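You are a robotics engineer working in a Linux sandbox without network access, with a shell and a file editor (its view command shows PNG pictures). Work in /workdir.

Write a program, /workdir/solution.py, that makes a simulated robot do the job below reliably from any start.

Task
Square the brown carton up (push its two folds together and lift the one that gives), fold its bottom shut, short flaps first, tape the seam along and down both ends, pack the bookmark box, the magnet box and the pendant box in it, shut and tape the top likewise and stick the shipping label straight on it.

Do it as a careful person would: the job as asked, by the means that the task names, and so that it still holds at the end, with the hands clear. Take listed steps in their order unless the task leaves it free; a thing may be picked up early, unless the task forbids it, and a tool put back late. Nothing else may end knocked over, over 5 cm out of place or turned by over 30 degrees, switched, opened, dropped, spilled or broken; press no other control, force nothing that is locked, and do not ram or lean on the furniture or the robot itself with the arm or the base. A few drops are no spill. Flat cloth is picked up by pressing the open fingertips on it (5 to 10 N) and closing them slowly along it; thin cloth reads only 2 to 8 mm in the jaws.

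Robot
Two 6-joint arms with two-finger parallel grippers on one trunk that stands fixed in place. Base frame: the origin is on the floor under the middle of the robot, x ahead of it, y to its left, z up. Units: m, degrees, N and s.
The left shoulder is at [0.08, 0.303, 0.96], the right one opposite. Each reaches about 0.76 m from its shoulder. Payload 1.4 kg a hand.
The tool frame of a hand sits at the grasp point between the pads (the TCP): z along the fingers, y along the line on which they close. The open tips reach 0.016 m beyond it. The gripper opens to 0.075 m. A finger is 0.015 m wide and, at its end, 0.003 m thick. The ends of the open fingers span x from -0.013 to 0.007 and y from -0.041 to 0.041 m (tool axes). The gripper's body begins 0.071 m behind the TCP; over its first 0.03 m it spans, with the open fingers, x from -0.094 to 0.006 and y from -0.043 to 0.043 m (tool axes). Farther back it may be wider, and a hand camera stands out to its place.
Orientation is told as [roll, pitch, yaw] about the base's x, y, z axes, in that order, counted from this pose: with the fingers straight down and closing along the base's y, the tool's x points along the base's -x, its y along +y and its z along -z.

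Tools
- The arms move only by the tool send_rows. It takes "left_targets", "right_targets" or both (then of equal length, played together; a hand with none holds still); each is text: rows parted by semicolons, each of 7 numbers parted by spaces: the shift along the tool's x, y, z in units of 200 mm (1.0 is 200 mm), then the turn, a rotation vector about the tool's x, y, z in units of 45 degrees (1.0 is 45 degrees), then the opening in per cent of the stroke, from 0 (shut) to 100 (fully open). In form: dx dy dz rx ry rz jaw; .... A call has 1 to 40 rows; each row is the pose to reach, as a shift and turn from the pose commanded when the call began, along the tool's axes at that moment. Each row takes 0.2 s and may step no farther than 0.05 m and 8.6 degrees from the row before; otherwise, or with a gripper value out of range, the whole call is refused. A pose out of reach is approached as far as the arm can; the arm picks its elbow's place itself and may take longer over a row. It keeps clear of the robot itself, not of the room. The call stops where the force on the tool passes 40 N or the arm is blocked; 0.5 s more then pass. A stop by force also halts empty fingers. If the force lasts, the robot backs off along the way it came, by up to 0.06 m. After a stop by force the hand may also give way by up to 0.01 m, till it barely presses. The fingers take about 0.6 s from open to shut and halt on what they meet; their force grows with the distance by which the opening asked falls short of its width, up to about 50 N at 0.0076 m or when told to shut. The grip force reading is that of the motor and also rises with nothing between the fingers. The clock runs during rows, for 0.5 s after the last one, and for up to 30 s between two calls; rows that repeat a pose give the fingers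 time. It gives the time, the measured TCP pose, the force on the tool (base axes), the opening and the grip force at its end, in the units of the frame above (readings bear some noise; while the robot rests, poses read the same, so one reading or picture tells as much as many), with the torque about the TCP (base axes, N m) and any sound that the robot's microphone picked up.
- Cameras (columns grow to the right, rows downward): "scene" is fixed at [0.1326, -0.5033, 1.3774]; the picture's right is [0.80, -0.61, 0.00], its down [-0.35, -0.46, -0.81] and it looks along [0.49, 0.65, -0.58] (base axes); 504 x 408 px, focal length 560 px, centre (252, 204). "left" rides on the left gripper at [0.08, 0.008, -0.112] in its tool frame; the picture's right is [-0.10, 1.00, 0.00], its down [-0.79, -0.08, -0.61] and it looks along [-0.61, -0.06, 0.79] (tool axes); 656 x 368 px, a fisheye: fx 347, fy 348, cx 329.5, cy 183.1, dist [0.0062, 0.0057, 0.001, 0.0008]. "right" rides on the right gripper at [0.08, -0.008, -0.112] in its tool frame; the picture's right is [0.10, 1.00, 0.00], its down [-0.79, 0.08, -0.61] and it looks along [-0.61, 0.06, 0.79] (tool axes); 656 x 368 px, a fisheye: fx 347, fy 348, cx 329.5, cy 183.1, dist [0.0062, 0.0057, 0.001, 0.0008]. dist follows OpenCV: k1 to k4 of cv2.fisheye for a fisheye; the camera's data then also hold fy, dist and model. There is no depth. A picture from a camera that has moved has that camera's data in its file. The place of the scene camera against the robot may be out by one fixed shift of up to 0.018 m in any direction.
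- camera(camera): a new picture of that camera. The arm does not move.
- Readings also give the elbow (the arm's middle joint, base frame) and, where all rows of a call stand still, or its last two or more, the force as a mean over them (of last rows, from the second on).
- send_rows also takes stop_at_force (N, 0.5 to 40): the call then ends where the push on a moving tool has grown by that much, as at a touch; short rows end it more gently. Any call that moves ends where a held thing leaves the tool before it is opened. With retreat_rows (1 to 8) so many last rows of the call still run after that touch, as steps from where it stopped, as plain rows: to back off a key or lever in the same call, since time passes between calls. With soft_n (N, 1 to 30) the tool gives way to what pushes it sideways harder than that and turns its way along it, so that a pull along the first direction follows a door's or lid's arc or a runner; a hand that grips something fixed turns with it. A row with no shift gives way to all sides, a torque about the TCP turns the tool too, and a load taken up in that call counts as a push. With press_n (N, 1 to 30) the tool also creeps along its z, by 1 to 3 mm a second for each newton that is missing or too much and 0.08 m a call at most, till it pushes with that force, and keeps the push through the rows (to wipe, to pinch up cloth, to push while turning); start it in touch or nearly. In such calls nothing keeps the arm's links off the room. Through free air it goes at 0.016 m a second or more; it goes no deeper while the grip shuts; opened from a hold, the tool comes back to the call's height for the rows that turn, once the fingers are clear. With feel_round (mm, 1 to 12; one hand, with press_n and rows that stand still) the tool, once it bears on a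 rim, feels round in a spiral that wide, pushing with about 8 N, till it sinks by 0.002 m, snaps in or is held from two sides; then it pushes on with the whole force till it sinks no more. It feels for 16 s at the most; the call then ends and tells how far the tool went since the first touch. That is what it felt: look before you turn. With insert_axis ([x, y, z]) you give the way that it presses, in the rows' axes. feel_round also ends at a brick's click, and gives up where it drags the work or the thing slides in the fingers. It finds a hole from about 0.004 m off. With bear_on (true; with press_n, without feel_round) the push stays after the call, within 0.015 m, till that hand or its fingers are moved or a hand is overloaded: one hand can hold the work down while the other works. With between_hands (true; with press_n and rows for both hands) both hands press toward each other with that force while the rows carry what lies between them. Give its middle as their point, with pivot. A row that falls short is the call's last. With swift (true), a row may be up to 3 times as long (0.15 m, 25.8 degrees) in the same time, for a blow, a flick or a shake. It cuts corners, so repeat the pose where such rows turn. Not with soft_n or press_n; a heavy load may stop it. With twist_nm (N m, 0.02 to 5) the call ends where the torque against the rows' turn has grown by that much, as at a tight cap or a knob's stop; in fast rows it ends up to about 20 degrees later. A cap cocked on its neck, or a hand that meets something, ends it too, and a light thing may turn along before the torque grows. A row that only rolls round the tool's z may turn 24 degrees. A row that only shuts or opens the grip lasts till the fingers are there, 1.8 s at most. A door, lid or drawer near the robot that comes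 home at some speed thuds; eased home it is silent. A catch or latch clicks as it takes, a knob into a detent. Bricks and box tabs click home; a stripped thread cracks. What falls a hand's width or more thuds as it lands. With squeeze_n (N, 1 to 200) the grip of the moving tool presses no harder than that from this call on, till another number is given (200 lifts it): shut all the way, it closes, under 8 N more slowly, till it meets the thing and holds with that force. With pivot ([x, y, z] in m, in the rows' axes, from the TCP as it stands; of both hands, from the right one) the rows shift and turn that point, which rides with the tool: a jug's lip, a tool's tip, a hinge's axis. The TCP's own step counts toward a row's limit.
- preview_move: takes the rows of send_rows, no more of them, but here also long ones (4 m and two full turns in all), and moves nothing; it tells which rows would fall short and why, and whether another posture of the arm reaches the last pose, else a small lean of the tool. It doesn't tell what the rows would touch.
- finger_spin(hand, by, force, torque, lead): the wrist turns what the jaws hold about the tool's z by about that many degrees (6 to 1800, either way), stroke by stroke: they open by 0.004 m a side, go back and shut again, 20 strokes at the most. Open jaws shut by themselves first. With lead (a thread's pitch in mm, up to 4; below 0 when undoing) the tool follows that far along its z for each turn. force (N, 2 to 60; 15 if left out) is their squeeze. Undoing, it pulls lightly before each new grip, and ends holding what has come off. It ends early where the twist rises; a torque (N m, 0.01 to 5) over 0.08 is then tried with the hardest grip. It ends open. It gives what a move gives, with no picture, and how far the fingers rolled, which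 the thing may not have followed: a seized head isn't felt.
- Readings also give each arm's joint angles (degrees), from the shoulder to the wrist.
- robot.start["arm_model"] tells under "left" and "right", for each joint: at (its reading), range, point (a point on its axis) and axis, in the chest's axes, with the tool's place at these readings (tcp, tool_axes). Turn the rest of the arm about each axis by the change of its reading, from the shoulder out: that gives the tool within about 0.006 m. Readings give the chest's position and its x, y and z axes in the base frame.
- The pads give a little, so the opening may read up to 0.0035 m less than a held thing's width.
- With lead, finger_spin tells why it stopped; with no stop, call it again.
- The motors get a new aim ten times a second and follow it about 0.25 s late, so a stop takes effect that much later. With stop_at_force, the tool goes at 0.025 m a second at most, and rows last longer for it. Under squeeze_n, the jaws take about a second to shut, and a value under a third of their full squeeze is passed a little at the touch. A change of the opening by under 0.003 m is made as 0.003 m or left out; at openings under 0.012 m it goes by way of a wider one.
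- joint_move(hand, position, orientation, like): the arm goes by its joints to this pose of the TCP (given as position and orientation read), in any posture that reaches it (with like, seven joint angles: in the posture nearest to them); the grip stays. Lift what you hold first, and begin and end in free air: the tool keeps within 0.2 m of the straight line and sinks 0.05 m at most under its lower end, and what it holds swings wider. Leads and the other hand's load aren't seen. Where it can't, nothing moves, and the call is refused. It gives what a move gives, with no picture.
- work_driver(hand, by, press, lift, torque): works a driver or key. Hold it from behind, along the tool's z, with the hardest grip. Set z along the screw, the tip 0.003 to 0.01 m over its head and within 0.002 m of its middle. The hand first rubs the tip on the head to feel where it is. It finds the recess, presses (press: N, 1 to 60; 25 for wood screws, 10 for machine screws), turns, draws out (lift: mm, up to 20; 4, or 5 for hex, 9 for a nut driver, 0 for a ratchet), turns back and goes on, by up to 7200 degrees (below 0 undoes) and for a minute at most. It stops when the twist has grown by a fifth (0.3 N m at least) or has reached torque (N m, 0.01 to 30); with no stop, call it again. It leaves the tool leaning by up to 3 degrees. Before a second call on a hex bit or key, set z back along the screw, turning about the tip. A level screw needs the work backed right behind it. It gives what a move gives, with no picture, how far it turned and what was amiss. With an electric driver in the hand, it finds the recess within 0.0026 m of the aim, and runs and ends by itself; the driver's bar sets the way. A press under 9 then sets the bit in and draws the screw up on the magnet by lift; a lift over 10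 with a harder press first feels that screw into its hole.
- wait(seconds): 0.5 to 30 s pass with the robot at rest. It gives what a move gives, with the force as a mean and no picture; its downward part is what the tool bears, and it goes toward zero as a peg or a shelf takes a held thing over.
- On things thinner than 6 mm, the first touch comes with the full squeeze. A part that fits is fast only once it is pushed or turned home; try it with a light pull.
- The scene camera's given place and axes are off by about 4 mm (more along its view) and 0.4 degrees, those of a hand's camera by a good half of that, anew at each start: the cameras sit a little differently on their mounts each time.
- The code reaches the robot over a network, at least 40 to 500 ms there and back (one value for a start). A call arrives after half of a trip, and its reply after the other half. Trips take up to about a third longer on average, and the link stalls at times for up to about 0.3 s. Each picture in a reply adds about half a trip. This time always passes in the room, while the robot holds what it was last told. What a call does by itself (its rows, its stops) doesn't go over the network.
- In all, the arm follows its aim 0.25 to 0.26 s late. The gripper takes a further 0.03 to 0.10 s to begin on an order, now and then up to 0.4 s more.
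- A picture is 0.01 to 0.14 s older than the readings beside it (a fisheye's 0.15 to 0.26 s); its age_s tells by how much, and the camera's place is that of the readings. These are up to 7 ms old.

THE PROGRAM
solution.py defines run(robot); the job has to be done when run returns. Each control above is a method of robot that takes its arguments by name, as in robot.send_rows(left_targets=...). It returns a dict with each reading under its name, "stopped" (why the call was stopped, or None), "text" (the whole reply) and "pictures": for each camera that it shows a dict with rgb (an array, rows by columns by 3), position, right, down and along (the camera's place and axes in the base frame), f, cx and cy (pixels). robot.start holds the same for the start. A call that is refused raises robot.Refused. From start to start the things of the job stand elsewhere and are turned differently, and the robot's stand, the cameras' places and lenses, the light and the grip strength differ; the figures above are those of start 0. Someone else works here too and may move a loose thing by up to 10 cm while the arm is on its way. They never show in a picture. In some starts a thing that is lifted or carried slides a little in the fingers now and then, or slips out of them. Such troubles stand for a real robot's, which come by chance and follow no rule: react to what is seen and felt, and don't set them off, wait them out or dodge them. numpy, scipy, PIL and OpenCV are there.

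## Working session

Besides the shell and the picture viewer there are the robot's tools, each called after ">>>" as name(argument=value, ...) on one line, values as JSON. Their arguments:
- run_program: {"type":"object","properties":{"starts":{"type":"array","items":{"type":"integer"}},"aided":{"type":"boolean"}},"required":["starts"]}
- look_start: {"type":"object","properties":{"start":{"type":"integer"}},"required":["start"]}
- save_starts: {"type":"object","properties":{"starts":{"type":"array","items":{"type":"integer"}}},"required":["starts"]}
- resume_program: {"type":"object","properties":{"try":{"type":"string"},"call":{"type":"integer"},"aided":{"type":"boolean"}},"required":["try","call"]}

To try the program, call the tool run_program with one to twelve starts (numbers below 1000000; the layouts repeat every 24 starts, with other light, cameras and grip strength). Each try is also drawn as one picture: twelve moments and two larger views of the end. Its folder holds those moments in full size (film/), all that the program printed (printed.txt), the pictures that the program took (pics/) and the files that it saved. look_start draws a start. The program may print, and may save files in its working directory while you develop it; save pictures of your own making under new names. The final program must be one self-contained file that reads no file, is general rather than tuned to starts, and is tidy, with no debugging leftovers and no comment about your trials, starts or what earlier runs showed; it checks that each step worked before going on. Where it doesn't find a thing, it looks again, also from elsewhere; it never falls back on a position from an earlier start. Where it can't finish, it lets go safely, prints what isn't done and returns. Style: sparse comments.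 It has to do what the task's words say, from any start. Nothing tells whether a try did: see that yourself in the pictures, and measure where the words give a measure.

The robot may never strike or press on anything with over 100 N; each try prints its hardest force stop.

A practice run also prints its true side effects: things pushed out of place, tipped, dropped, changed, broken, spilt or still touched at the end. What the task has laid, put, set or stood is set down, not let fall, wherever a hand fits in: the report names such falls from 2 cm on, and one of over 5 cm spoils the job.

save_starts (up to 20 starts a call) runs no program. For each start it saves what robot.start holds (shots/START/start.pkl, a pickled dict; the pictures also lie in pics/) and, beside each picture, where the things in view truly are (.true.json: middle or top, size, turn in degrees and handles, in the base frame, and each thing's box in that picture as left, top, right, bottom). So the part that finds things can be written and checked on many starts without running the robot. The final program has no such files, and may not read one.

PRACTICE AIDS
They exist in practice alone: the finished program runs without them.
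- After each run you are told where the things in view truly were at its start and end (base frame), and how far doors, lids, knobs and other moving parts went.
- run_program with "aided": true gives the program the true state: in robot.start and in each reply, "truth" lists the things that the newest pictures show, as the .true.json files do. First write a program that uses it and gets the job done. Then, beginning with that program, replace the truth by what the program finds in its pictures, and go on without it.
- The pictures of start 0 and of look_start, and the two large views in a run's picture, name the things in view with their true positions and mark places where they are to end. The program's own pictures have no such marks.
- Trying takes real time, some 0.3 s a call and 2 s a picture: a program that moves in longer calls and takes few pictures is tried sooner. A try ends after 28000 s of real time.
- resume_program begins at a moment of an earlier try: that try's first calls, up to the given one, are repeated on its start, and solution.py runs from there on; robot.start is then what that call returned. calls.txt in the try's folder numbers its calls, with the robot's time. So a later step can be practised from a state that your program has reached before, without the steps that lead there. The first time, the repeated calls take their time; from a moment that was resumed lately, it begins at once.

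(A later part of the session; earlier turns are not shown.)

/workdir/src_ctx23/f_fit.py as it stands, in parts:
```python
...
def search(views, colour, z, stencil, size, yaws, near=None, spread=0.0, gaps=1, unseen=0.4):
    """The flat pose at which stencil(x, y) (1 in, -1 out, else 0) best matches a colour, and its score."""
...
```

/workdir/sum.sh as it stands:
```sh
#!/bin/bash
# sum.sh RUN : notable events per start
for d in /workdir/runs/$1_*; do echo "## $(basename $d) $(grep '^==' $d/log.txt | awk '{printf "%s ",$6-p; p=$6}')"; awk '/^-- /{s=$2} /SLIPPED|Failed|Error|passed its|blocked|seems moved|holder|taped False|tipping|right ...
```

>>> run_program(starts=[1270,1294,1318,1342,1097,1086,1089], aided=true)

```text
start 1270: the program ran to its end; ended at 1884 s after 1081 calls; force stops 0; side effects: order gun is still touched; picture: runs/119_start1270/film.png
truly, at the start (base frame, m): bookmark box middle [0.544, -0.112, 0.751], turned 131.0 degrees; brown carton inside top [0.343, -0.35, 0.818], turned -135.0 degrees; magnet box middle [0.453, -0.156, 0.755], turned 74.0 degrees; pendant box middle [0.489, -0.544, 0.757], turned -113.0 degrees; shipping label middle [0.633, -0.336, 0.815], turned -135.0 degrees; brown carton front bottom flap middle [0.312, -0.319, 0.742], turned to 0.0 degrees (shut 90.0, open 0.0); brown carton left bottom flap middle [0.34, -0.297, 0.748], turned to 0.0 degrees (shut 90.0, open 0.0); brown carton left wall middle [0.4, -0.357, 0.748], turned to 2.0 degrees (shut 90.0, open 0.0); brown carton back bottom flap middle [0.206, -0.425, 0.751], turned to 0.0 degrees (shut 90.0, open 0.0); brown carton back wall middle [0.269, -0.488, 0.751], turned to 178.0 degrees (shut 90.0, open 0.0); brown carton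 right bottom flap middle [0.184, -0.453, 0.744], turned to -0.0 degrees (shut 90.0, open 0.0); brown carton right wall middle [0.244, -0.513, 0.744], turned to 2.0 degrees (shut 90.0, open 0.0); brown carton left top flap middle [0.46, -0.417, 0.748], turned to 0.0 degrees (shut 90.0, open 0.0); brown carton front top flap middle [0.438, -0.445, 0.742], turned to 0.0 degrees (shut 90.0, open 0.0); brown carton back top flap middle [0.332, -0.551, 0.751], turned to 0.0 degrees (shut 90.0, open 0.0); brown carton right top flap middle [0.304, -0.573, 0.744], turned to -0.0 degrees (shut 90.0, open 0.0)
truly, at the end (base frame, m): brown carton middle [0.533, -0.219, 0.792], turned -88.0 degrees; shipping label middle [0.633, -0.336, 0.815], turned -135.0 degrees; red tape gun middle [0.462, -0.436, 0.951], turned 15.0 degrees; brown carton left top flap middle [0.456, -0.151, 0.839], turned to 90.3 degrees (shut 90.0, open 0.0); brown carton back top flap middle [0.418, -0.229, 0.843], turned to 90.3 degrees (shut 90.0, open 0.0); brown carton left wall middle [0.453, -0.113, 0.792], turned to 87.4 degrees (shut 90.0, open 0.0); brown carton back wall middle [0.38, -0.23, 0.792], turned to 92.6 degrees (shut 90.0, open 0.0); brown carton right top flap middle [0.457, -0.298, 0.839], turned to 90.0 degrees (shut 90.0, open 0.0); brown carton front top flap middle [0.495, -0.22, 0.843], turned to 90.0 degrees (shut 90.0, open 0.0); brown carton right wall middle [0.46, -0.337, 0.792], turned to 87.4 degrees (shut 90.0, open 0.0); label feeder middle [0.651, -0.354, 0.777], turned -135.0 degrees; leaflet middle [0.576, -0.728, 0.873], turned -134.0 degrees
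truly, parts that move: brown carton front bottom flap turns from 90 (shut) to 0 (open) degrees: 0 at the start, 0 to 90.4 on the way, 90.3 at the end; brown carton left bottom flap turns from 90 (shut) to 0 (open) degrees: 0 at the start, 0 to 151.3 on the way, 89.7 at the end; brown carton left wall turns from 90 (shut) to 0 (open) degrees: 2 at the start, 2 to 135 on the way, 87.4 at the end; brown carton back bottom flap turns from 90 (shut) to 0 (open) degrees: 0 at the start, 0 to 90.3 on the way, 90 at the end; brown carton back wall turns from 90 (shut) to 0 (open) degrees: 178 at the start, 45 to 178 on the way, 92.6 at the end; brown carton right bottom flap turns from 90 (shut) to 0 (open) degrees: -0 at the start, -0 to 148.8 on the way, 89.7 at the end; brown carton right wall turns from 90 (shut) to 0 (open) degrees: 2 at the start, 2 to 135 on the way, 87.4 at the end; brown carton left top flap turns from 90 (shut) to 0 (open) degrees: 0 at the start, 0 to 149.4 on the way, 90.3 at the end

start 1294: the program ran to its end; ended at 1829 s after 991 calls; force stops 0; side effects: order back top is still touched; order gun is still touched; magnet box was let fall 2 cm into its place; picture: runs/119_start1294/film.png
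truly, at the start (base frame, m): bookmark box middle [0.544, -0.112, 0.751], turned 131.0 degrees; brown carton inside top [0.343, -0.35, 0.818], turned -135.0 degrees; magnet box middle [0.453, -0.156, 0.755], turned 74.0 degrees; pendant box middle [0.489, -0.544, 0.757], turned -113.0 degrees; shipping label middle [0.633, -0.336, 0.815], turned -135.0 degrees; brown carton back bottom flap middle [0.206, -0.425, 0.751], turned to 0.0 degrees (shut 90.0, open 0.0); brown carton front bottom flap middle [0.312, -0.319, 0.742], turned to 0.0 degrees (shut 90.0, open 0.0); brown carton left bottom flap middle [0.34, -0.297, 0.748], turned to 0.0 degrees (shut 90.0, open 0.0); brown carton back wall middle [0.269, -0.488, 0.751], turned to 178.0 degrees (shut 90.0, open 0.0); brown carton right bottom flap middle [0.184, -0.453, 0.744], turned to -0.0 degrees (shut 90.0, open 0.0); brown carton left wall middle [0.4, -0.357, 0.748], turned to 2.0 degrees (shut 90.0, open 0.0); brown carton right wall middle [0.244, -0.513, 0.744], turned to 2.0 degrees (shut 90.0, open 0.0); brown carton back top flap middle [0.332, -0.551, 0.751], turned to 0.0 degrees (shut 90.0, open 0.0); brown carton front top flap middle [0.438, -0.445, 0.742], turned to 0.0 degrees (shut 90.0, open 0.0); brown carton left top flap middle [0.46, -0.417, 0.748], turned to 0.0 degrees (shut 90.0, open 0.0); red tape gun middle [0.118, -0.707, 0.769], turned -43.0 degrees
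truly, at the end (base frame, m): brown carton middle [0.533, -0.221, 0.792], turned -89.0 degrees; shipping label middle [0.633, -0.336, 0.815], turned -135.0 degrees; brown carton back top flap middle [0.417, -0.228, 0.843], turned to 90.3 degrees (shut 90.0, open 0.0); red tape gun middle [0.437, 0.001, 0.931], turned -85.0 degrees; brown carton left top flap middle [0.455, -0.151, 0.839], turned to 90.0 degrees (shut 90.0, open 0.0); brown carton back wall middle [0.379, -0.229, 0.792], turned to 91.8 degrees (shut 90.0, open 0.0); brown carton front top flap middle [0.494, -0.222, 0.843], turned to 90.0 degrees (shut 90.0, open 0.0); brown carton right top flap middle [0.457, -0.299, 0.839], turned to 90.0 degrees (shut 90.0, open 0.0); brown carton left wall middle [0.453, -0.113, 0.792], turned to 88.2 degrees (shut 90.0, open 0.0); brown carton left bottom flap middle [0.455, -0.151, 0.745], turned to 89.7 degrees (shut 90.0, open 0.0); brown carton right wall middle [0.459, -0.337, 0.792], turned to 88.2 degrees (shut 90.0, open 0.0); label feeder middle [0.651, -0.354, 0.777], turned -135.0 degrees
truly, parts that move: brown carton back bottom flap turns from 90 (shut) to 0 (open) degrees: 0 at the start, -1.5 to 90.3 on the way, 90.2 at the end; brown carton front bottom flap turns from 90 (shut) to 0 (open) degrees: 0 at the start, -1.5 to 90.4 on the way, 90.3 at the end; brown carton left bottom flap turns from 90 (shut) to 0 (open) degrees: 0 at the start, 0 to 150.1 on the way, 89.7 at the end; brown carton back wall turns from 90 (shut) to 0 (open) degrees: 178 at the start, 45 to 178 on the way, 91.8 at the end; brown carton right bottom flap turns from 90 (shut) to 0 (open) degrees: -0 at the start, -0 to 145.9 on the way, 89.9 at the end; brown carton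 left wall turns from 90 (shut) to 0 (open) degrees: 2 at the start, 2 to 135 on the way, 88.2 at the end; brown carton right wall turns from 90 (shut) to 0 (open) degrees: 2 at the start, 2 to 135 on the way, 88.2 at the end; brown carton back top flap turns from 90 (shut) to 0 (open) degrees: 0 at the start, 0 to 90.3 on the way, 90.3 at the end

start 1318: the program ran to its end; ended at 1932 s after 930 calls; force stops 0; side effects: order gun is still touched; picture: runs/119_start1318/film.png
truly, at the start (base frame, m): bookmark box middle [0.544, -0.112, 0.751], turned 131.0 degrees; brown carton inside top [0.343, -0.35, 0.818], turned -135.0 degrees; magnet box middle [0.453, -0.155, 0.755], turned 74.0 degrees; pendant box middle [0.489, -0.544, 0.757], turned -113.0 degrees; shipping label middle [0.633, -0.336, 0.815], turned -135.0 degrees; brown carton back bottom flap middle [0.206, -0.425, 0.751], turned to 0.0 degrees (shut 90.0, open 0.0); brown carton front bottom flap middle [0.312, -0.319, 0.742], turned to 0.0 degrees (shut 90.0, open 0.0); brown carton left bottom flap middle [0.34, -0.297, 0.748], turned to 0.0 degrees (shut 90.0, open 0.0); brown carton right bottom flap middle [0.184, -0.453, 0.744], turned to -0.0 degrees (shut 90.0, open 0.0); brown carton back wall middle [0.269, -0.488, 0.751], turned to 178.0 degrees (shut 90.0, open 0.0); brown carton left wall middle [0.4, -0.357, 0.748], turned to 2.0 degrees (shut 90.0, open 0.0); brown carton right wall middle [0.244, -0.513, 0.744], turned to 2.0 degrees (shut 90.0, open 0.0); brown carton back top flap middle [0.332, -0.551, 0.751], turned to 0.0 degrees (shut 90.0, open 0.0); brown carton front top flap middle [0.438, -0.445, 0.742], turned to 0.0 degrees (shut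 90.0, open 0.0); brown carton left top flap middle [0.46, -0.417, 0.748], turned to 0.0 degrees (shut 90.0, open 0.0); brown carton right top flap middle [0.304, -0.573, 0.744], turned to -0.0 degrees (shut 90.0, open 0.0)
truly, at the end (base frame, m): brown carton middle [0.531, -0.24, 0.792], turned -89.0 degrees; shipping label middle [0.633, -0.336, 0.815], turned -135.0 degrees; red tape gun middle [0.435, 0.014, 0.898], turned -90.0 degrees; brown carton left wall middle [0.452, -0.132, 0.792], turned to 87.5 degrees (shut 90.0, open 0.0); brown carton left top flap middle [0.454, -0.17, 0.838], turned to 91.1 degrees (shut 90.0, open 0.0); brown carton left bottom flap middle [0.454, -0.17, 0.745], turned to 89.7 degrees (shut 90.0, open 0.0); brown carton front top flap middle [0.492, -0.24, 0.843], turned to 90.1 degrees (shut 90.0, open 0.0); brown carton back top flap middle [0.415, -0.248, 0.843], turned to 90.3 degrees (shut 90.0, open 0.0); brown carton back wall middle [0.377, -0.249, 0.792], turned to 92.5 degrees (shut 90.0, open 0.0); brown carton right top flap middle [0.454, -0.318, 0.839], turned to 90.0 degrees (shut 90.0, open 0.0); brown carton right wall middle [0.456, -0.356, 0.792], turned to 87.5 degrees (shut 90.0, open 0.0)
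truly, parts that move: brown carton back bottom flap turns from 90 (shut) to 0 (open) degrees: 0 at the start, 0 to 90.4 on the way, 90.2 at the end; brown carton front bottom flap turns from 90 (shut) to 0 (open) degrees: 0 at the start, 0 to 90.4 on the way, 90.3 at the end; brown carton left bottom flap turns from 90 (shut) to 0 (open) degrees: 0 at the start, 0 to 149.3 on the way, 89.7 at the end; brown carton right bottom flap turns from 90 (shut) to 0 (open) degrees: -0 at the start, -0 to 149.2 on the way, 89.9 at the end; brown carton back wall turns from 90 (shut) to 0 (open) degrees: 178 at the start, 45 to 178 on the way, 92.5 at the end; brown carton left wall turns from 90 (shut) to 0 (open) degrees: 2 at the start, 2 to 135 on the way, 87.5 at the end; brown carton right wall turns from 90 (shut) to 0 (open) degrees: 2 at the start, 2 to 135 on the way, 87.5 at the end; brown carton back top flap turns from 90 (shut) to 0 (open) degrees: 0 at the start, -1.1 to 90.4 on the way, 90.3 at the end

start 1342: the program ran to its end; ended at 2082 s after 942 calls; force stops 1, the hardest at 46 N; side effects: order gun is still touched; picture: runs/119_start1342/film.png
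truly, at the start (base frame, m): brown carton middle [0.375, -0.382, 0.742], turned -135.0 degrees; bookmark box middle [0.544, -0.112, 0.751], turned 131.0 degrees; brown carton inside top [0.343, -0.35, 0.818], turned -135.0 degrees; magnet box middle [0.453, -0.155, 0.755], turned 74.0 degrees; pendant box middle [0.489, -0.544, 0.757], turned -113.0 degrees; shipping label middle [0.633, -0.336, 0.815], turned -135.0 degrees; brown carton back wall middle [0.269, -0.488, 0.751], turned to 178.0 degrees (shut 90.0, open 0.0); brown carton back bottom flap middle [0.206, -0.425, 0.751], turned to 0.0 degrees (shut 90.0, open 0.0); brown carton back top flap middle [0.332, -0.551, 0.751], turned to 0.0 degrees (shut 90.0, open 0.0); brown carton right wall middle [0.244, -0.513, 0.744], turned to 2.0 degrees (shut 90.0, open 0.0); brown carton right bottom flap middle [0.184, -0.453, 0.744], turned to -0.0 degrees (shut 90.0, open 0.0); brown carton right top flap middle [0.304, -0.573, 0.744], turned to -0.0 degrees (shut 90.0, open 0.0); brown carton left wall middle [0.4, -0.357, 0.748], turned to 2.0 degrees (shut 90.0, open 0.0); brown carton front bottom flap middle [0.312, -0.319, 0.742], turned to 0.0 degrees (shut 90.0, open 0.0); brown carton front top flap middle [0.438, -0.445, 0.742], turned to 0.0 degrees (shut 90.0, open 0.0); brown carton left bottom flap middle [0.34, -0.297, 0.748], turned to 0.0 degrees (shut 90.0, open 0.0)
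truly, at the end (base frame, m): brown carton middle [0.532, -0.222, 0.792], turned -89.0 degrees; shipping label middle [0.633, -0.336, 0.815], turned -135.0 degrees; brown carton back top flap middle [0.416, -0.23, 0.843], turned to 90.3 degrees (shut 90.0, open 0.0); red tape gun middle [0.442, 0.002, 0.916], turned -88.0 degrees; brown carton left top flap middle [0.455, -0.152, 0.839], turned to 90.8 degrees (shut 90.0, open 0.0); brown carton back wall middle [0.378, -0.231, 0.792], turned to 92.6 degrees (shut 90.0, open 0.0); brown carton front top flap middle [0.493, -0.222, 0.843], turned to 90.1 degrees (shut 90.0, open 0.0); brown carton right top flap middle [0.454, -0.3, 0.839], turned to 90.0 degrees (shut 90.0, open 0.0); brown carton left wall middle [0.453, -0.114, 0.792], turned to 87.4 degrees (shut 90.0, open 0.0); brown carton left bottom flap middle [0.455, -0.152, 0.745], turned to 89.7 degrees (shut 90.0, open 0.0); brown carton right wall middle [0.457, -0.338, 0.792], turned to 87.4 degrees (shut 90.0, open 0.0); label feeder middle [0.651, -0.354, 0.777], turned -135.0 degrees
truly, parts that move: brown carton back wall turns from 90 (shut) to 0 (open) degrees: 178 at the start, 45 to 178 on the way, 92.6 at the end; brown carton back bottom flap turns from 90 (shut) to 0 (open) degrees: 0 at the start, 0 to 90.4 on the way, 90.2 at the end; brown carton back top flap turns from 90 (shut) to 0 (open) degrees: 0 at the start, -0.3 to 90.3 on the way, 90.3 at the end; brown carton right wall turns from 90 (shut) to 0 (open) degrees: 2 at the start, 2 to 135 on the way, 87.4 at the end; brown carton right bottom flap turns from 90 (shut) to 0 (open) degrees: -0 at the start, -0 to 152.7 on the way, 89.7 at the end; brown carton right top flap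 turns from 90 (shut) to 0 (open) degrees: -0 at the start, -0 to 146.5 on the way, 90 at the end; brown carton left wall turns from 90 (shut) to 0 (open) degrees: 2 at the start, 2 to 135 on the way, 87.4 at the end; brown carton front bottom flap turns from 90 (shut) to 0 (open) degrees: 0 at the start, 0 to 90.4 on the way, 90.3 at the end

start 1097: the program ran to its end; ended at 1361 s after 623 calls; force stops 0; side effects: none; picture: runs/119_start1097/film.png
truly, at the start (base frame, m): bookmark box middle [0.521, 0.255, 0.751], turned 140.0 degrees; brown carton inside top [0.466, -0.11, 0.818], turned -125.0 degrees; magnet box middle [0.355, 0.126, 0.755], turned 80.0 degrees; pendant box middle [0.461, 0.125, 0.757], turned 95.0 degrees; shipping label middle [0.611, 0.096, 0.815], turned -97.0 degrees; brown carton back bottom flap middle [0.344, -0.207, 0.751], turned to 0.0 degrees (shut 90.0, open 0.0); brown carton right bottom flap middle [0.327, -0.238, 0.744], turned to -0.0 degrees (shut 90.0, open 0.0); brown carton back wall middle [0.416, -0.259, 0.751], turned to 178.0 degrees (shut 90.0, open 0.0); brown carton right wall middle [0.396, -0.288, 0.744], turned to 2.0 degrees (shut 90.0, open 0.0); brown carton front bottom flap middle [0.43, -0.085, 0.742], turned to 0.0 degrees (shut 90.0, open 0.0); brown carton left bottom flap middle [0.453, -0.059, 0.748], turned to 0.0 degrees (shut 90.0, open 0.0); brown carton left wall middle [0.523, -0.107, 0.748], turned to 2.0 degrees (shut 90.0, open 0.0); brown carton back top flap middle [0.489, -0.31, 0.751], turned to 0.0 degrees (shut 90.0, open 0.0); brown carton right top flap middle [0.465, -0.336, 0.744], turned to -0.0 degrees (shut 90.0, open 0.0); brown carton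 front top flap middle [0.575, -0.187, 0.742], turned to 0.0 degrees (shut 90.0, open 0.0); brown carton left top flap middle [0.592, -0.156, 0.748], turned to 0.0 degrees (shut 90.0, open 0.0)
truly, at the end (base frame, m): brown carton middle [0.512, -0.123, 0.792], turned -91.0 degrees; shipping label middle [0.406, -0.127, 0.845], turned -179.0 degrees; brown carton right top flap middle [0.433, -0.199, 0.839], turned to 90.0 degrees (shut 90.0, open 0.0); brown carton back top flap middle [0.397, -0.127, 0.843], turned to 90.3 degrees (shut 90.0, open 0.0); brown carton right wall middle [0.434, -0.237, 0.792], turned to 87.7 degrees (shut 90.0, open 0.0); brown carton front top flap middle [0.474, -0.123, 0.843], turned to 90.2 degrees (shut 90.0, open 0.0); brown carton back wall middle [0.359, -0.127, 0.792], turned to 92.3 degrees (shut 90.0, open 0.0); brown carton left top flap middle [0.438, -0.051, 0.836], turned to 95.5 degrees (shut 90.0, open 0.0); brown carton left wall middle [0.437, -0.013, 0.792], turned to 87.7 degrees (shut 90.0, open 0.0); red tape gun middle [0.549, -0.475, 0.769], turned 6.0 degrees; label feeder middle [0.637, 0.092, 0.777], turned -97.0 degrees
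truly, parts that move: brown carton back bottom flap turns from 90 (shut) to 0 (open) degrees: 0 at the start, 0 to 90.3 on the way, 90 at the end; brown carton right bottom flap turns from 90 (shut) to 0 (open) degrees: -0 at the start, -0 to 146.1 on the way, 89.7 at the end; brown carton back wall turns from 90 (shut) to 0 (open) degrees: 178 at the start, 45 to 178 on the way, 92.3 at the end; brown carton right wall turns from 90 (shut) to 0 (open) degrees: 2 at the start, 2 to 135 on the way, 87.7 at the end; brown carton front bottom flap turns from 90 (shut) to 0 (open) degrees: 0 at the start, 0 to 90.4 on the way, 90.3 at the end; brown carton left bottom flap turns from 90 (shut) to 0 (open) degrees: 0 at the start, 0 to 154.7 on the way, 89.7 at the end; brown carton left wall turns from 90 (shut) to 0 (open) degrees: 2 at the start, 2 to 135 on the way, 87.7 at the end; brown carton back top flap turns from 90 (shut) to 0 (open) degrees: 0 at the start, 0 to 90.3 on the way, 90.3 at the end

start 1086: the program ran to its end; ended at 1232 s after 582 calls; force stops 0; side effects: none; picture: runs/119_start1086/film.png
truly, at the start (base frame, m): brown carton middle [0.463, -0.002, 0.742], turned -78.0 degrees; bookmark box middle [0.568, 0.234, 0.751], turned -91.0 degrees; brown carton inside top [0.419, -0.012, 0.818], turned -78.0 degrees; magnet box middle [0.447, 0.265, 0.755], turned 39.0 degrees; pendant box middle [0.676, -0.068, 0.757], turned 87.0 degrees; shipping label middle [0.728, 0.212, 0.815], turned -67.0 degrees; brown carton back bottom flap middle [0.408, -0.167, 0.751], turned to 0.0 degrees (shut 90.0, open 0.0); brown carton left bottom flap middle [0.372, 0.014, 0.748], turned to 0.0 degrees (shut 90.0, open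 0.0); brown carton front bottom flap middle [0.376, -0.021, 0.742], turned to 0.0 degrees (shut 90.0, open 0.0); brown carton left wall middle [0.455, 0.032, 0.748], turned to 2.0 degrees (shut 90.0, open 0.0); brown carton right bottom flap middle [0.419, -0.201, 0.744], turned to -0.0 degrees (shut 90.0, open 0.0); brown carton back wall middle [0.494, -0.149, 0.751], turned to 178.0 degrees (shut 90.0, open 0.0); brown carton left top flap middle [0.538, 0.05, 0.748], turned to 0.0 degrees (shut 90.0, open 0.0); brown carton right wall middle [0.502, -0.183, 0.744], turned to 2.0 degrees (shut 90.0, open 0.0); brown carton front top flap middle [0.549, 0.017, 0.742], turned to 0.0 degrees (shut 90.0, open 0.0); brown carton back top flap middle [0.581, -0.13, 0.751], turned to 0.0 degrees (shut 90.0, open 0.0)
truly, at the end (base frame, m): brown carton middle [0.547, -0.159, 0.792], turned -92.0 degrees; shipping label middle [0.447, -0.164, 0.845], turned 179.0 degrees; brown carton right top flap middle [0.467, -0.233, 0.839], turned to 90.0 degrees (shut 90.0, open 0.0); brown carton back top flap middle [0.432, -0.16, 0.843], turned to 90.3 degrees (shut 90.0, open 0.0); brown carton right wall middle [0.467, -0.271, 0.792], turned to 87.9 degrees (shut 90.0, open 0.0); brown carton front top flap middle [0.509, -0.158, 0.843], turned to 90.2 degrees (shut 90.0, open 0.0); brown carton back wall middle [0.394, -0.159, 0.792], turned to 92.1 degrees (shut 90.0, open 0.0); brown carton left top flap middle [0.474, -0.085, 0.839], turned to 90.3 degrees (shut 90.0, open 0.0); brown carton left wall middle [0.474, -0.047, 0.792], turned to 87.9 degrees (shut 90.0, open 0.0); red tape gun middle [0.58, -0.463, 0.769], turned 4.0 degrees
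truly, parts that move: brown carton back bottom flap turns from 90 (shut) to 0 (open) degrees: 0 at the start, 0 to 90.3 on the way, 90 at the end; brown carton left bottom flap turns from 90 (shut) to 0 (open) degrees: 0 at the start, 0 to 150.8 on the way, 89.7 at the end; brown carton front bottom flap turns from 90 (shut) to 0 (open) degrees: 0 at the start, 0 to 90.4 on the way, 90 at the end; brown carton left wall turns from 90 (shut) to 0 (open) degrees: 2 at the start, 2 to 135 on the way, 87.9 at the end; brown carton right bottom flap turns from 90 (shut) to 0 (open) degrees: -0 at the start, -0 to 147.7 on the way, 89.7 at the end; brown carton back wall turns from 90 (shut) to 0 (open) degrees: 178 at the start, 45 to 178 on the way, 92.1 at the end; brown carton left top flap turns from 90 (shut) to 0 (open) degrees: 0 at the start, 0 to 148.9 on the way, 90.3 at the end; brown carton right wall turns from 90 (shut) to 0 (open) degrees: 2 at the start, 2 to 135 on the way, 87.9 at the end

start 1089: the program ran to its end; ended at 909 s after 502 calls; force stops 0; side effects: none; picture: runs/119_start1089/film.png
truly, at the start (base frame, m): bookmark box middle [0.528, 0.163, 0.751], turned 90.0 degrees; brown carton inside top [0.487, -0.165, 0.818], turned -94.0 degrees; magnet box middle [0.43, 0.071, 0.755], turned -69.0 degrees; pendant box middle [0.714, -0.157, 0.757], turned -85.0 degrees; shipping label middle [0.685, 0.11, 0.815], turned -90.0 degrees; brown carton left bottom flap middle [0.449, -0.127, 0.748], turned to 0.0 degrees (shut 90.0, open 0.0); brown carton front bottom flap middle [0.443, -0.162, 0.742], turned to 0.0 degrees (shut 90.0, open 0.0); brown carton back bottom flap middle [0.433, -0.312, 0.751],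 turned to 0.0 degrees (shut 90.0, open 0.0); brown carton left wall middle [0.534, -0.133, 0.748], turned to 2.0 degrees (shut 90.0, open 0.0); brown carton back wall middle [0.522, -0.317, 0.751], turned to 178.0 degrees (shut 90.0, open 0.0); brown carton left top flap middle [0.619, -0.138, 0.748], turned to 0.0 degrees (shut 90.0, open 0.0); brown carton front top flap middle [0.62, -0.174, 0.742], turned to 0.0 degrees (shut 90.0, open 0.0); brown carton back top flap middle [0.61, -0.323, 0.751], turned to 0.0 degrees (shut 90.0, open 0.0)
truly, at the end (base frame, m): brown carton middle [0.584, -0.132, 0.792], turned -86.0 degrees; bookmark box middle [0.565, -0.329, 0.762], turned -9.0 degrees; brown carton inside top [0.508, -0.138, 0.748], turned -86.0 degrees; magnet box middle [0.43, 0.071, 0.755], turned -69.0 degrees; pendant box middle [0.442, 0.201, 0.757], turned -76.0 degrees; shipping label middle [0.685, 0.11, 0.815], turned -90.0 degrees; red tape gun middle [0.479, -0.595, 0.769], turned 42.0 degrees; brown carton left top flap middle [0.5, -0.029, 0.877], turned to 0.0 degrees (shut 90.0, open 0.0); brown carton left wall middle [0.5, -0.029, 0.792], turned to 87.4 degrees (shut 90.0, open 0.0)
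truly, parts that move: brown carton left bottom flap turns from 90 (shut) to 0 (open) degrees: 0 at the start, 0 to 155.1 on the way, 92.3 at the end; brown carton front bottom flap turns from 90 (shut) to 0 (open) degrees: 0 at the start, 0 to 90.5 on the way, 90.4 at the end; brown carton back bottom flap turns from 90 (shut) to 0 (open) degrees: 0 at the start, 0 to 90.4 on the way, 90.3 at the end; brown carton left wall turns from 90 (shut) to 0 (open) degrees: 2 at the start, 2 to 135 on the way, 87.4 at the end; brown carton back wall turns from 90 (shut) to 0 (open) degrees: 178 at the start, 45 to 178 on the way, 92.6 at the end; brown carton left top flap turns from 90 (shut) to 0 (open) degrees: 0 at the start, 0 to 0 on the way, 0 at the end; brown carton front top flap turns from 90 (shut) to 0 (open) degrees: 0 at the start, -0.4 to 1.7 on the way, -0.3 at the end; brown carton back top flap turns from 90 (shut) to 0 (open) degrees: 0 at the start, -0.2 to 2 on the way, 1.2 at the end
```

```bash
cd /workdir && ./sum.sh 119 | cut -c1-260; tail -n 32 runs/119_start1089/log.txt | tr -s ' ' | cut -c1-220
```

```text
## 119_start1086 64 40 55 22 48 61 47 33 32 19 56 57 16 30 2 
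## 119_start1089 64 44 52 22 74 57 47 
 4: holder left [-0.004 -0.002]
 7: !#373 {'heard': 'thud', 'stopped in row 16 (right hand)': 'the held thing left the tool; the commanded pose is now the measure
 7: SLIPPED the right hand has lost its load bookmark [ 0.538 -0.354 0.988]
 7: Failed the bookmark box is not to be seen None [ 0.567 -0.747 0.992]
 7: Failed the bookmark box is not to be seen None [ 0.568 -0.748 0.995]
 7: Failed the bookmark box is not to be seen None [ 0.567 -0.748 0.994]
 7: dev.Failed: the bookmark box is not to be seen
## 119_start1097 64 58 53 22 50 57 47 47 32 32 56 57 16 30 2 
## 119_start1270 64 98 56 22 120 61 47 20 20 19 60 
 4: holder left [ 0.006 -0.014]
 4: holder left [-0.012 -0.007]
 11: !#621 {'left hand out of reach, approached as far as the arm can': 'row 9 (row 9: the arm would meet the other arm; short by 
 11: !#623 {'right hand out of reach, approached as far as the arm can': 'row 1 (row 1: the arm would meet the other arm; short by
 11: !#624 {'right hand out of reach, approached as far as the arm can': 'row 1 (row 1: the arm would meet the other arm; short by
 11: !#625 {'right hand out of reach, approached as far as the arm can': 'row 1 (row 1: the arm would meet the other arm; short by
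 11: !#627 {'right hand out of reach, approached as far as the arm can': 'row 1 (row 1: the arm would meet the other arm; short by
 11: !#628 {'right hand out of reach, approached as far as the arm can': 'row 1 (row 1: the arm would meet the other arm; short by
## 119_start1294 64 82 55 22 51 74 47 20 20 20 56 
 11: !#547 {'right hand out of reach, approached as far as the arm can': 'row 1 (row 1: the arm would meet the other arm; short by
 11: !#548 {'right hand out of reach, approached as far as the arm can': 'row 1 (row 1: the arm would meet the other arm; short by
 11: !#549 {'right hand out of reach, approached as far as the arm can': 'row 1 (row 1: the arm would meet the other arm; short by
 11: !#551 {'right hand out of reach, approached as far as the arm can': 'row 1 (row 1: the arm would meet the other arm; short by
 11: !#552 {'right hand out of reach, approached as far as the arm can': 'row 1 (row 1: the arm would meet the other arm; short by
 11: !#553 {'right hand out of reach, approached as far as the arm can': 'row 1 (row 1: the arm would meet the other arm; short by
 11: taped False kb=90 kt=90 fb=90 ft=90 lb=90 lt=90 lW=88 rb=90 rt=90
 11: !#567 {'heard': 'thud', 'stopped in row 31 (right hand)': 'the held thing left the tool; the commanded pose is now the measur
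## 119_start1318 64 81 58 22 69 137 47 21 19 20 56 
 5: taped False kb=90 fb=90 lb=91 lW=88 rb=91
 11: !#628 {'left hand out of reach, approached as far as the arm can': 'row 6 (row 6: the arm would meet the other arm; short by 
 11: !#630 {'right hand out of reach, approached as far as the arm can': 'row 1 (row 1: the arm would meet the other arm; short by
 11: !#631 {'right hand out of reach, approached as far as the arm can': 'row 1 (row 1: the arm would meet the other arm; short by
 11: !#632 {'right hand out of reach, approached as far as the arm can': 'row 1 (row 1: the arm would meet the other arm; short by
 11: !#634 {'right hand out of reach, approached as far as the arm can': 'row 1 (row 1: the arm would meet the other arm; short by
 11: !#635 {'right hand out of reach, approached as far as the arm can': 'row 1 (row 1: the arm would meet the other arm; short by
 11: !#636 {'right hand out of reach, approached as far as the arm can': 'row 1 (row 1: the arm would meet the other arm; short by
## 119_start1342 64 97 66 22 48 216 47 21 40 19 73 
 1: !#90 {'stopped in row 7 (right hand)': 'the force on the tool passed its limit at 46 N (the readings are from after the stop);
 2: seems moved (0.08712775795507732, 1.4743451817994147)
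 5: taped False kb=90 fb=90 lb=92 lW=87 rb=93
 5: !#348 {'heard': 'thud', 'stopped in row 22 (right hand)': 'the held thing left the tool; the commanded pose is now the measure
 5: SLIPPED the right hand has lost its load gun [ 0.412 -0.568 1.126]
 8: SLIPPED the right hand has lost its load magnet [ 0.324 -0.672 0.808]
 11: !#746 {'left hand out of reach, approached as far as the arm can': 'row 24 (row 24: the arm would meet the other arm; short b
 11: travel off left out of reach [0.007 0.337] [0.001 0. 0.007]
 inside bookmark 0.00
 box bookmark 1 0.83 [0. 6. 0.] 0.41 0.67
 box bookmark 1 0.56 [ 0. -3. -1.] 0.18 0.58
 box bookmark 2 0.69 [0. 6. 0.] 0.24 0.67
 box bookmark 1 0.69 [0. 6. 0.] 0.41 0.67
 box bookmark 1 0.43 [-12. 12. -20.] 0.14 0.40
 box bookmark 3 0.65 [ 0. -3. 0.] 0.30 0.75
 box bookmark 1 0.65 [0. 6. 0.] 0.41 0.67
 box bookmark 3 0.66 [ 0. -3. 0.] 0.30 0.75
 box bookmark 1 0.66 [0. 6. 0.] 0.41 0.67
 box bookmark 3 0.57 [ 3. 0. -1.] 0.18 0.74
 box bookmark 1 0.57 [6. 6. 0.] 0.42 0.67
 box bookmark 3 0.57 [ 3. 0. -1.] 0.18 0.74
 box bookmark 1 0.57 [6. 6. 0.] 0.42 0.67
 box bookmark 3 0.57 [ 3. 0. -1.] 0.18 0.74
 box bookmark 1 0.57 [6. 6. 0.] 0.42 0.67
 box bookmark 3 0.57 [ 3. 0. -1.] 0.18 0.74
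 box bookmark 1 0.57 [6. 6. 0.] 0.42 0.67
 box bookmark 3 0.57 [ 3. 0. -1.] 0.18 0.74
 box bookmark 1 0.57 [6. 6. 0.] 0.42 0.67
 box bookmark 3 0.57 [ 3. 0. -1.] 0.18 0.74
 box bookmark 1 0.57 [6. 6. 0.] 0.42 0.67
 box bookmark 3 0.57 [ 3. 0. -1.] 0.18 0.74
 box bookmark 1 0.57 [6. 6. 0.] 0.42 0.67
 Failed the bookmark box is not to be seen None [ 0.567 -0.748 0.994]
Traceback (most recent call last):
 File "/workdir/dev.py", line 96, in devrun
 File "/workdir/src/m_job.py", line 603, in attempt
 File "/workdir/src/m_job.py", line 589, in recover
 File "/workdir/src/j_place.py", line 184, in hunt
dev.Failed: the bookmark box is not to be seen
[#502 908s] END | l p=[0.368 0.277 1.034] e=[ 1. -1. -0.] F=[ 0.6 -0.6 -1. ] o=0.0 | r p=[ 0.567 -0.748 0.994] e=[-1. 0. 1.] F=[ 0.6 -0.1 0.3] o=0.0
```

```bash
cd /workdir && cat > tp.py <<'E'
import glob,re,sys
for f in sorted(glob.glob(f'runs/{sys.argv[1]}_start*/log.txt')):
    L=open(f).read().split('\n'); j=None
    for i,l in enumerate(L):
        m=re.search(r'steadying \(([\d.e-]+), (\d+)\)',l)
        if m: j=i; head='%d/%.0f'%(int(m[2]),float(m[1])*1000)
        if 'taped' in l:
            s=[]
            for x in L[j:i] if j else []:
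                if ' roll ' in x: s.append(re.sub(r'\s+',' ',re.sub(r'\] \[.*\]','',x.replace('roll [','').replace('.',''))).replace(', ','').replace('rip','r').strip())
                elif 'out of reach' in x: s.append('!'+x.split("'")[1][0]+('A' if 'other arm' in x else 'B'))
                elif 'gun true' in x and len(sys.argv)>2: s.append(re.sub(r'[a-z.\[\]]+| (?= )','',x).replace('  ',' ').strip().join('<>'))
            print(f[14:18],head if j else 'first',l.split()[1],'|'.join(s)[:330]); j=None
E
python3 tp.py 119 g
```

```text
1086 86/31 True -91 -2 186 rrrrr|<84 -2 90;  84 -0 90;  13 1 3>|-124 -3 166 r|-120 -2 161 r|<85 -1 90;  86 -0 90;  9 -0 0>|-118 -2 130 r|<85 -1 90;  86 -0 90;  9 -1 2>|-134 -0 133|-52 2 287 snap
1086 86/25 True -90 -1 112 rrrrrr|<84 -1 91;  84 0 90;  9 6 3>|-123 -5 93 r|-119 -3 88 r|<85 -1 90;  86 -1 90;  6 4 1>|-119 -1 55 r|<85 -1 90;  86 -0 90;  5 5 2>|-134 -0 57|-51 2 214 snap
1089 86/31 True -89 0 191 rrrrr|<85 4 90;  86 0 90;  -3 14 -2>|-129 2 166 rr|-122 2 161 r|<85 5 90;  87 0 90;  -8 12 -6>|-122 2 131 r|<85 5 90;  87 0 90;  -8 12 -4>|-137 -0 133|-51 3 287 snap
1097 86/32 True -89 -1 189 rrrrr|<85 1 90;  85 -0 90;  -5 6 -2>|-126 -1 166 r|-121 -1 162 r|<85 1 90;  86 -0 90;  -9 3 -4>|-122 -1 130 r|<86 1 91;  86 -0 90;  -8 4 -2>|-138 -1 131|-52 2 287 snap
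1097 80/31 True -92 -1 115 rrrrr|<79 1 90;  79 0 90;  -6 5 -1>|-123 -4 95 r|-121 -2 90 r|<80 1 90;  81 -0 90;  -9 3 -3>|-121 -1 57 r|<80 1 91;  81 -0 90;  -9 3 -1>|-137 -1 60|-52 1 215 snap
1270 86/12 True -90 -1 192 rrrr|<85 2 91;  86 0 90;  -7 4 -5>|-122 -4 170 r|-116 -7 166|-115 -1 164 r|<86 2 91;  87 -0 90;  -10 2 -7>|-115 2 132 r|<86 4 91;  87 1 90;  -9 3 -5>|-130 -1 134|-51 2 287 snap
1270 80/5 False -89 -1 118 rrrrr|!lA|<79 3 91;  80 0 90;  -8 5 -4>|!rA|-89 -1 118|!rA|-89 -1 118|!rA|-89 -1 118|<79 3 91;  80 0 90;  -8 5 -4>|!rA|-89 -1 118|!rA|-89 -1 118|!rA|-89 -1 118|<79 3 91;  80 0 90;  -8 5 -4>|<79 3 91;  80 0 90;  -8 5 -4>|-121 -2 96 r|-110 -10 97|-96 -12 96|-82 -13 97|<82 -0 90;  83 -3 89;  -9 5 -5>|-68 -12 62|-51 3 215
1270 80/5 False -89 0 118 rrrrr|!lA|<80 2 91;  80 -0 90;  -4 8 -4>|!rA|-89 0 118|!rA|-89 0 118|!rA|-89 0 118|<80 2 91;  80 -0 90;  -4 8 -4>|!rA|-89 0 118|!rA|-89 0 118|!rA|-89 0 118|<80 2 91;  80 -0 90;  -4 8 -4>|<80 2 91;  80 -0 90;  -4 8 -4>|-122 -3 92 r|-112 -9 92|-101 -11 91|-87 -12 92|<81 -1 90;  82 -3 89;  -5 7 -6>|-75 -14 60|-51 4 214 sn
1270 80/6 False -89 1 118 rrrr|<79 3 91;  80 -0 90;  -8 5 -3>|!rA|-90 1 117|!rA|-90 1 117|!rA|-90 1 117|<79 3 91;  80 -0 90;  -8 5 -3>|!rA|-90 1 117|!rA|-90 1 117|!rA|-90 1 117|<79 3 91;  80 -0 90;  -8 5 -3>|<79 3 91;  80 -0 90;  -8 5 -3>|-120 -3 94 r|-110 -8 93|-96 -11 91|-82 -12 92|<81 -0 90;  82 -3 89;  -10 5 -6>|-67 -12 60|-48 3 212 snap
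1270 80/6 False -89 -1 118 rrrrr|!lA|<80 2 90;  80 0 90;  -6 5 -3>|!rA|-89 -0 118|!rA|-89 -0 118|!rA|-89 -0 118|<80 2 90;  80 0 90;  -6 5 -3>|!rA|-89 -0 118|!rA|-89 -0 118|!rA|-89 -0 118|<80 2 91;  80 0 90;  -6 5 -3>|<80 2 91;  80 0 90;  -6 5 -3>|-121 -4 95 r|-110 -9 94|-96 -12 92|-81 -13 94|<82 -1 90;  83 -3 89;  -8 5 -6>|-67 -14 61|-49 1 215 
1294 86/13 True -92 -0 191 rrr|<85 4 92;  84 0 91;  -11 4 -4>|-121 -6 174|-116 -7 172|-113 -5 170|<87 3 91;  87 -1 90;  -14 3 -6>|-112 0 139 r|<87 4 91;  87 0 90;  -14 3 -5>|-129 -2 146|-51 1 290 snap
1294 80/5 False -93 1 117 rrrrr|<78 3 92;  78 0 91;  -10 5 -3>|!rA|-93 1 117|!rA|-93 1 117|!rA|-93 1 117|<78 3 92;  78 0 91;  -10 5 -3>|!rA|-93 1 117|!rA|-93 1 117|!rA|-93 1 117|<78 3 92;  78 0 91;  -10 5 -3>|<78 3 92;  78 0 91;  -10 5 -3>|-121 -5 100|-111 -10 99|-98 -12 97|-84 -12 98|<82 1 91;  83 -3 90;  -11 5 -5>|-70 -13 66|-52 3 219 snap
1294 80/6 False -89 -1 117 rrrrr|<79 2 91;  80 -0 90;  -7 7 -3>|!rA|-90 -1 117|!rA|-90 -1 117|!rA|-90 -1 117|<79 2 91;  80 -0 90;  -7 7 -3>|!rA|-90 -1 117|!rA|-90 -1 117|!rA|-90 -1 117|<79 2 91;  80 -0 90;  -7 7 -3>|<79 2 91;  80 -0 90;  -7 7 -3>|-121 -3 94 r|-108 -10 93|-94 -12 93|-78 -13 94|<82 -1 90;  83 -3 89;  -9 6 -5>|-62 -14 62|-49 2 214
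1294 80/6 False -88 0 117 rrrrr|<79 3 90;  80 -0 90;  -5 4 -3>|!rA|-94 -0 117 r|!rA|-94 -0 117|!rA|-94 -0 117|<79 3 91;  79 -0 90;  -4 5 -3>|!rA|-94 -0 117|!rA|-94 -0 117|!rA|-94 -0 117|<79 3 91;  79 -0 90;  -4 5 -3>|<79 3 91;  79 -0 90;  -4 5 -3>|-119 -4 92|-107 -10 93|-90 -13 91|-73 -13 92|<82 0 89;  82 -3 89;  -6 4 -4>|-56 -13 60|-47 3 212 s
1294 80/5 False -91 1 117 rrrrr|!lA|<79 3 91;  79 0 90;  -9 8 -2>|!rA|-91 0 116|!rA|-91 0 116|!rA|-91 0 116|<79 3 91;  79 0 90;  -9 8 -2>|!rA|-91 0 116|!rA|-91 0 116|!rA|-91 0 116|<79 3 91;  79 0 90;  -9 8 -2>|<79 3 91;  79 0 90;  -9 8 -2>|-121 -3 99|-110 -10 98|-96 -13 97|-82 -13 97|<82 0 90;  83 -3 90;  -10 8 -5>|-68 -14 64|-50 4 219 snap
1318 86/13 False -88 -1 193 rrr|<87 3 90;  87 -0 90;  -5 5 -5>|-123 -4 168 r|-120 -3 164|<86 3 90;  87 -1 90;  -9 2 -7>|-120 -3 129|<85 3 91;  86 -0 90;  -8 3 -7>|-136 -2 131|-52 2 287 snap
1318 86/13 True -89 -2 193 rrrr|<86 3 90;  86 -0 90;  -7 6 -6>|-123 -5 167 r|-120 -4 164 r|<86 2 91;  86 -1 90;  -10 3 -6>|-119 -3 130 r|<86 3 91;  86 -0 90;  -9 4 -6>|-136 -2 130|-52 3 288 snap
1318 80/9 False -90 -2 119 rrrrr|!lA|<80 2 90;  80 0 90;  -6 6 -5>|!rA|-90 -2 119|!rA|-90 -2 119|!rA|-90 -2 119|<80 2 90;  80 0 90;  -6 6 -5>|!rA|-90 -2 119|!rA|-90 -2 119|!rA|-90 -2 119|<80 2 90;  80 0 90;  -6 6 -5>|<80 2 90;  80 0 90;  -6 6 -5>|-123 -6 94 r|-111 -12 95|-97 -15 93|-83 -16 94|<82 -1 90;  83 -3 89;  -7 4 -7>|-69 -16 60|-51 0 213
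1318 80/6 False -88 -3 119 rrrrr|<80 3 90;  80 -0 90;  -6 5 -5>|!rA|-89 -3 119|!rA|-89 -3 119|!rA|-89 -3 119|<80 3 90;  80 -0 90;  -6 5 -5>|!rA|-89 -3 119|!rA|-89 -3 119|!rA|-89 -3 119|<80 3 90;  80 -0 90;  -6 5 -5>|<80 3 90;  80 -0 90;  -6 5 -5>|-123 -4 93 r|-109 -12 93|-96 -14 92|-82 -15 93|<82 -1 90;  82 -3 89;  -7 3 -7>|-65 -15 62|-49 0 213
1318 80/6 False -88 -3 119 rrrrr|<79 3 90;  80 -0 90;  -7 2 -5>|!rA|-90 -3 119|!rA|-90 -3 119|!rA|-90 -3 119|<79 3 90;  80 -0 90;  -6 3 -5>|!rA|-90 -3 119|!rA|-90 -3 119|!rA|-90 -3 119|<79 3 90;  80 -0 90;  -6 3 -5>|<79 3 90;  80 -0 90;  -6 3 -5>|-121 -6 94 r|-108 -12 94|-93 -15 93|-76 -16 94|<81 -0 89;  83 -3 89;  -7 1 -7>|-59 -17 61|-48 -0 21
1342 86/15 False -89 -2 189 rrr|<86 2 90;  86 0 90;  -7 5 -2>|-122 -4 164|-116 -6 162|-111 -7 159|-110 -3 159|<85 3 90;  86 -0 89;  -9 2 -5>|-111 -2 127|<85 3 90;  86 0 89;  -9 3 -4>|-126 -1 129|-52 1 283 snap
1342 86/14 True -90 -0 189 rrrr|<85 2 91;  86 -0 90;  -7 7 -3>|-121 -5 167|-115 -8 165|-114 -1 163 r|<86 3 91;  87 -0 90;  -10 4 -4>|-114 1 131 r|<86 3 91;  87 0 90;  -10 5 -3>|-129 -2 131|-51 3 288 snapTraceback (most recent call last):
  File "/workdir/tp.py", line 11, in <module>
    elif 'out of reach' in x: s.append('!'+x.split("'")[1][0]+('A' if 'other arm' in x else 'B'))
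                                           ~~~~~~~~~~~~^^^
IndexError: list index out of range
```

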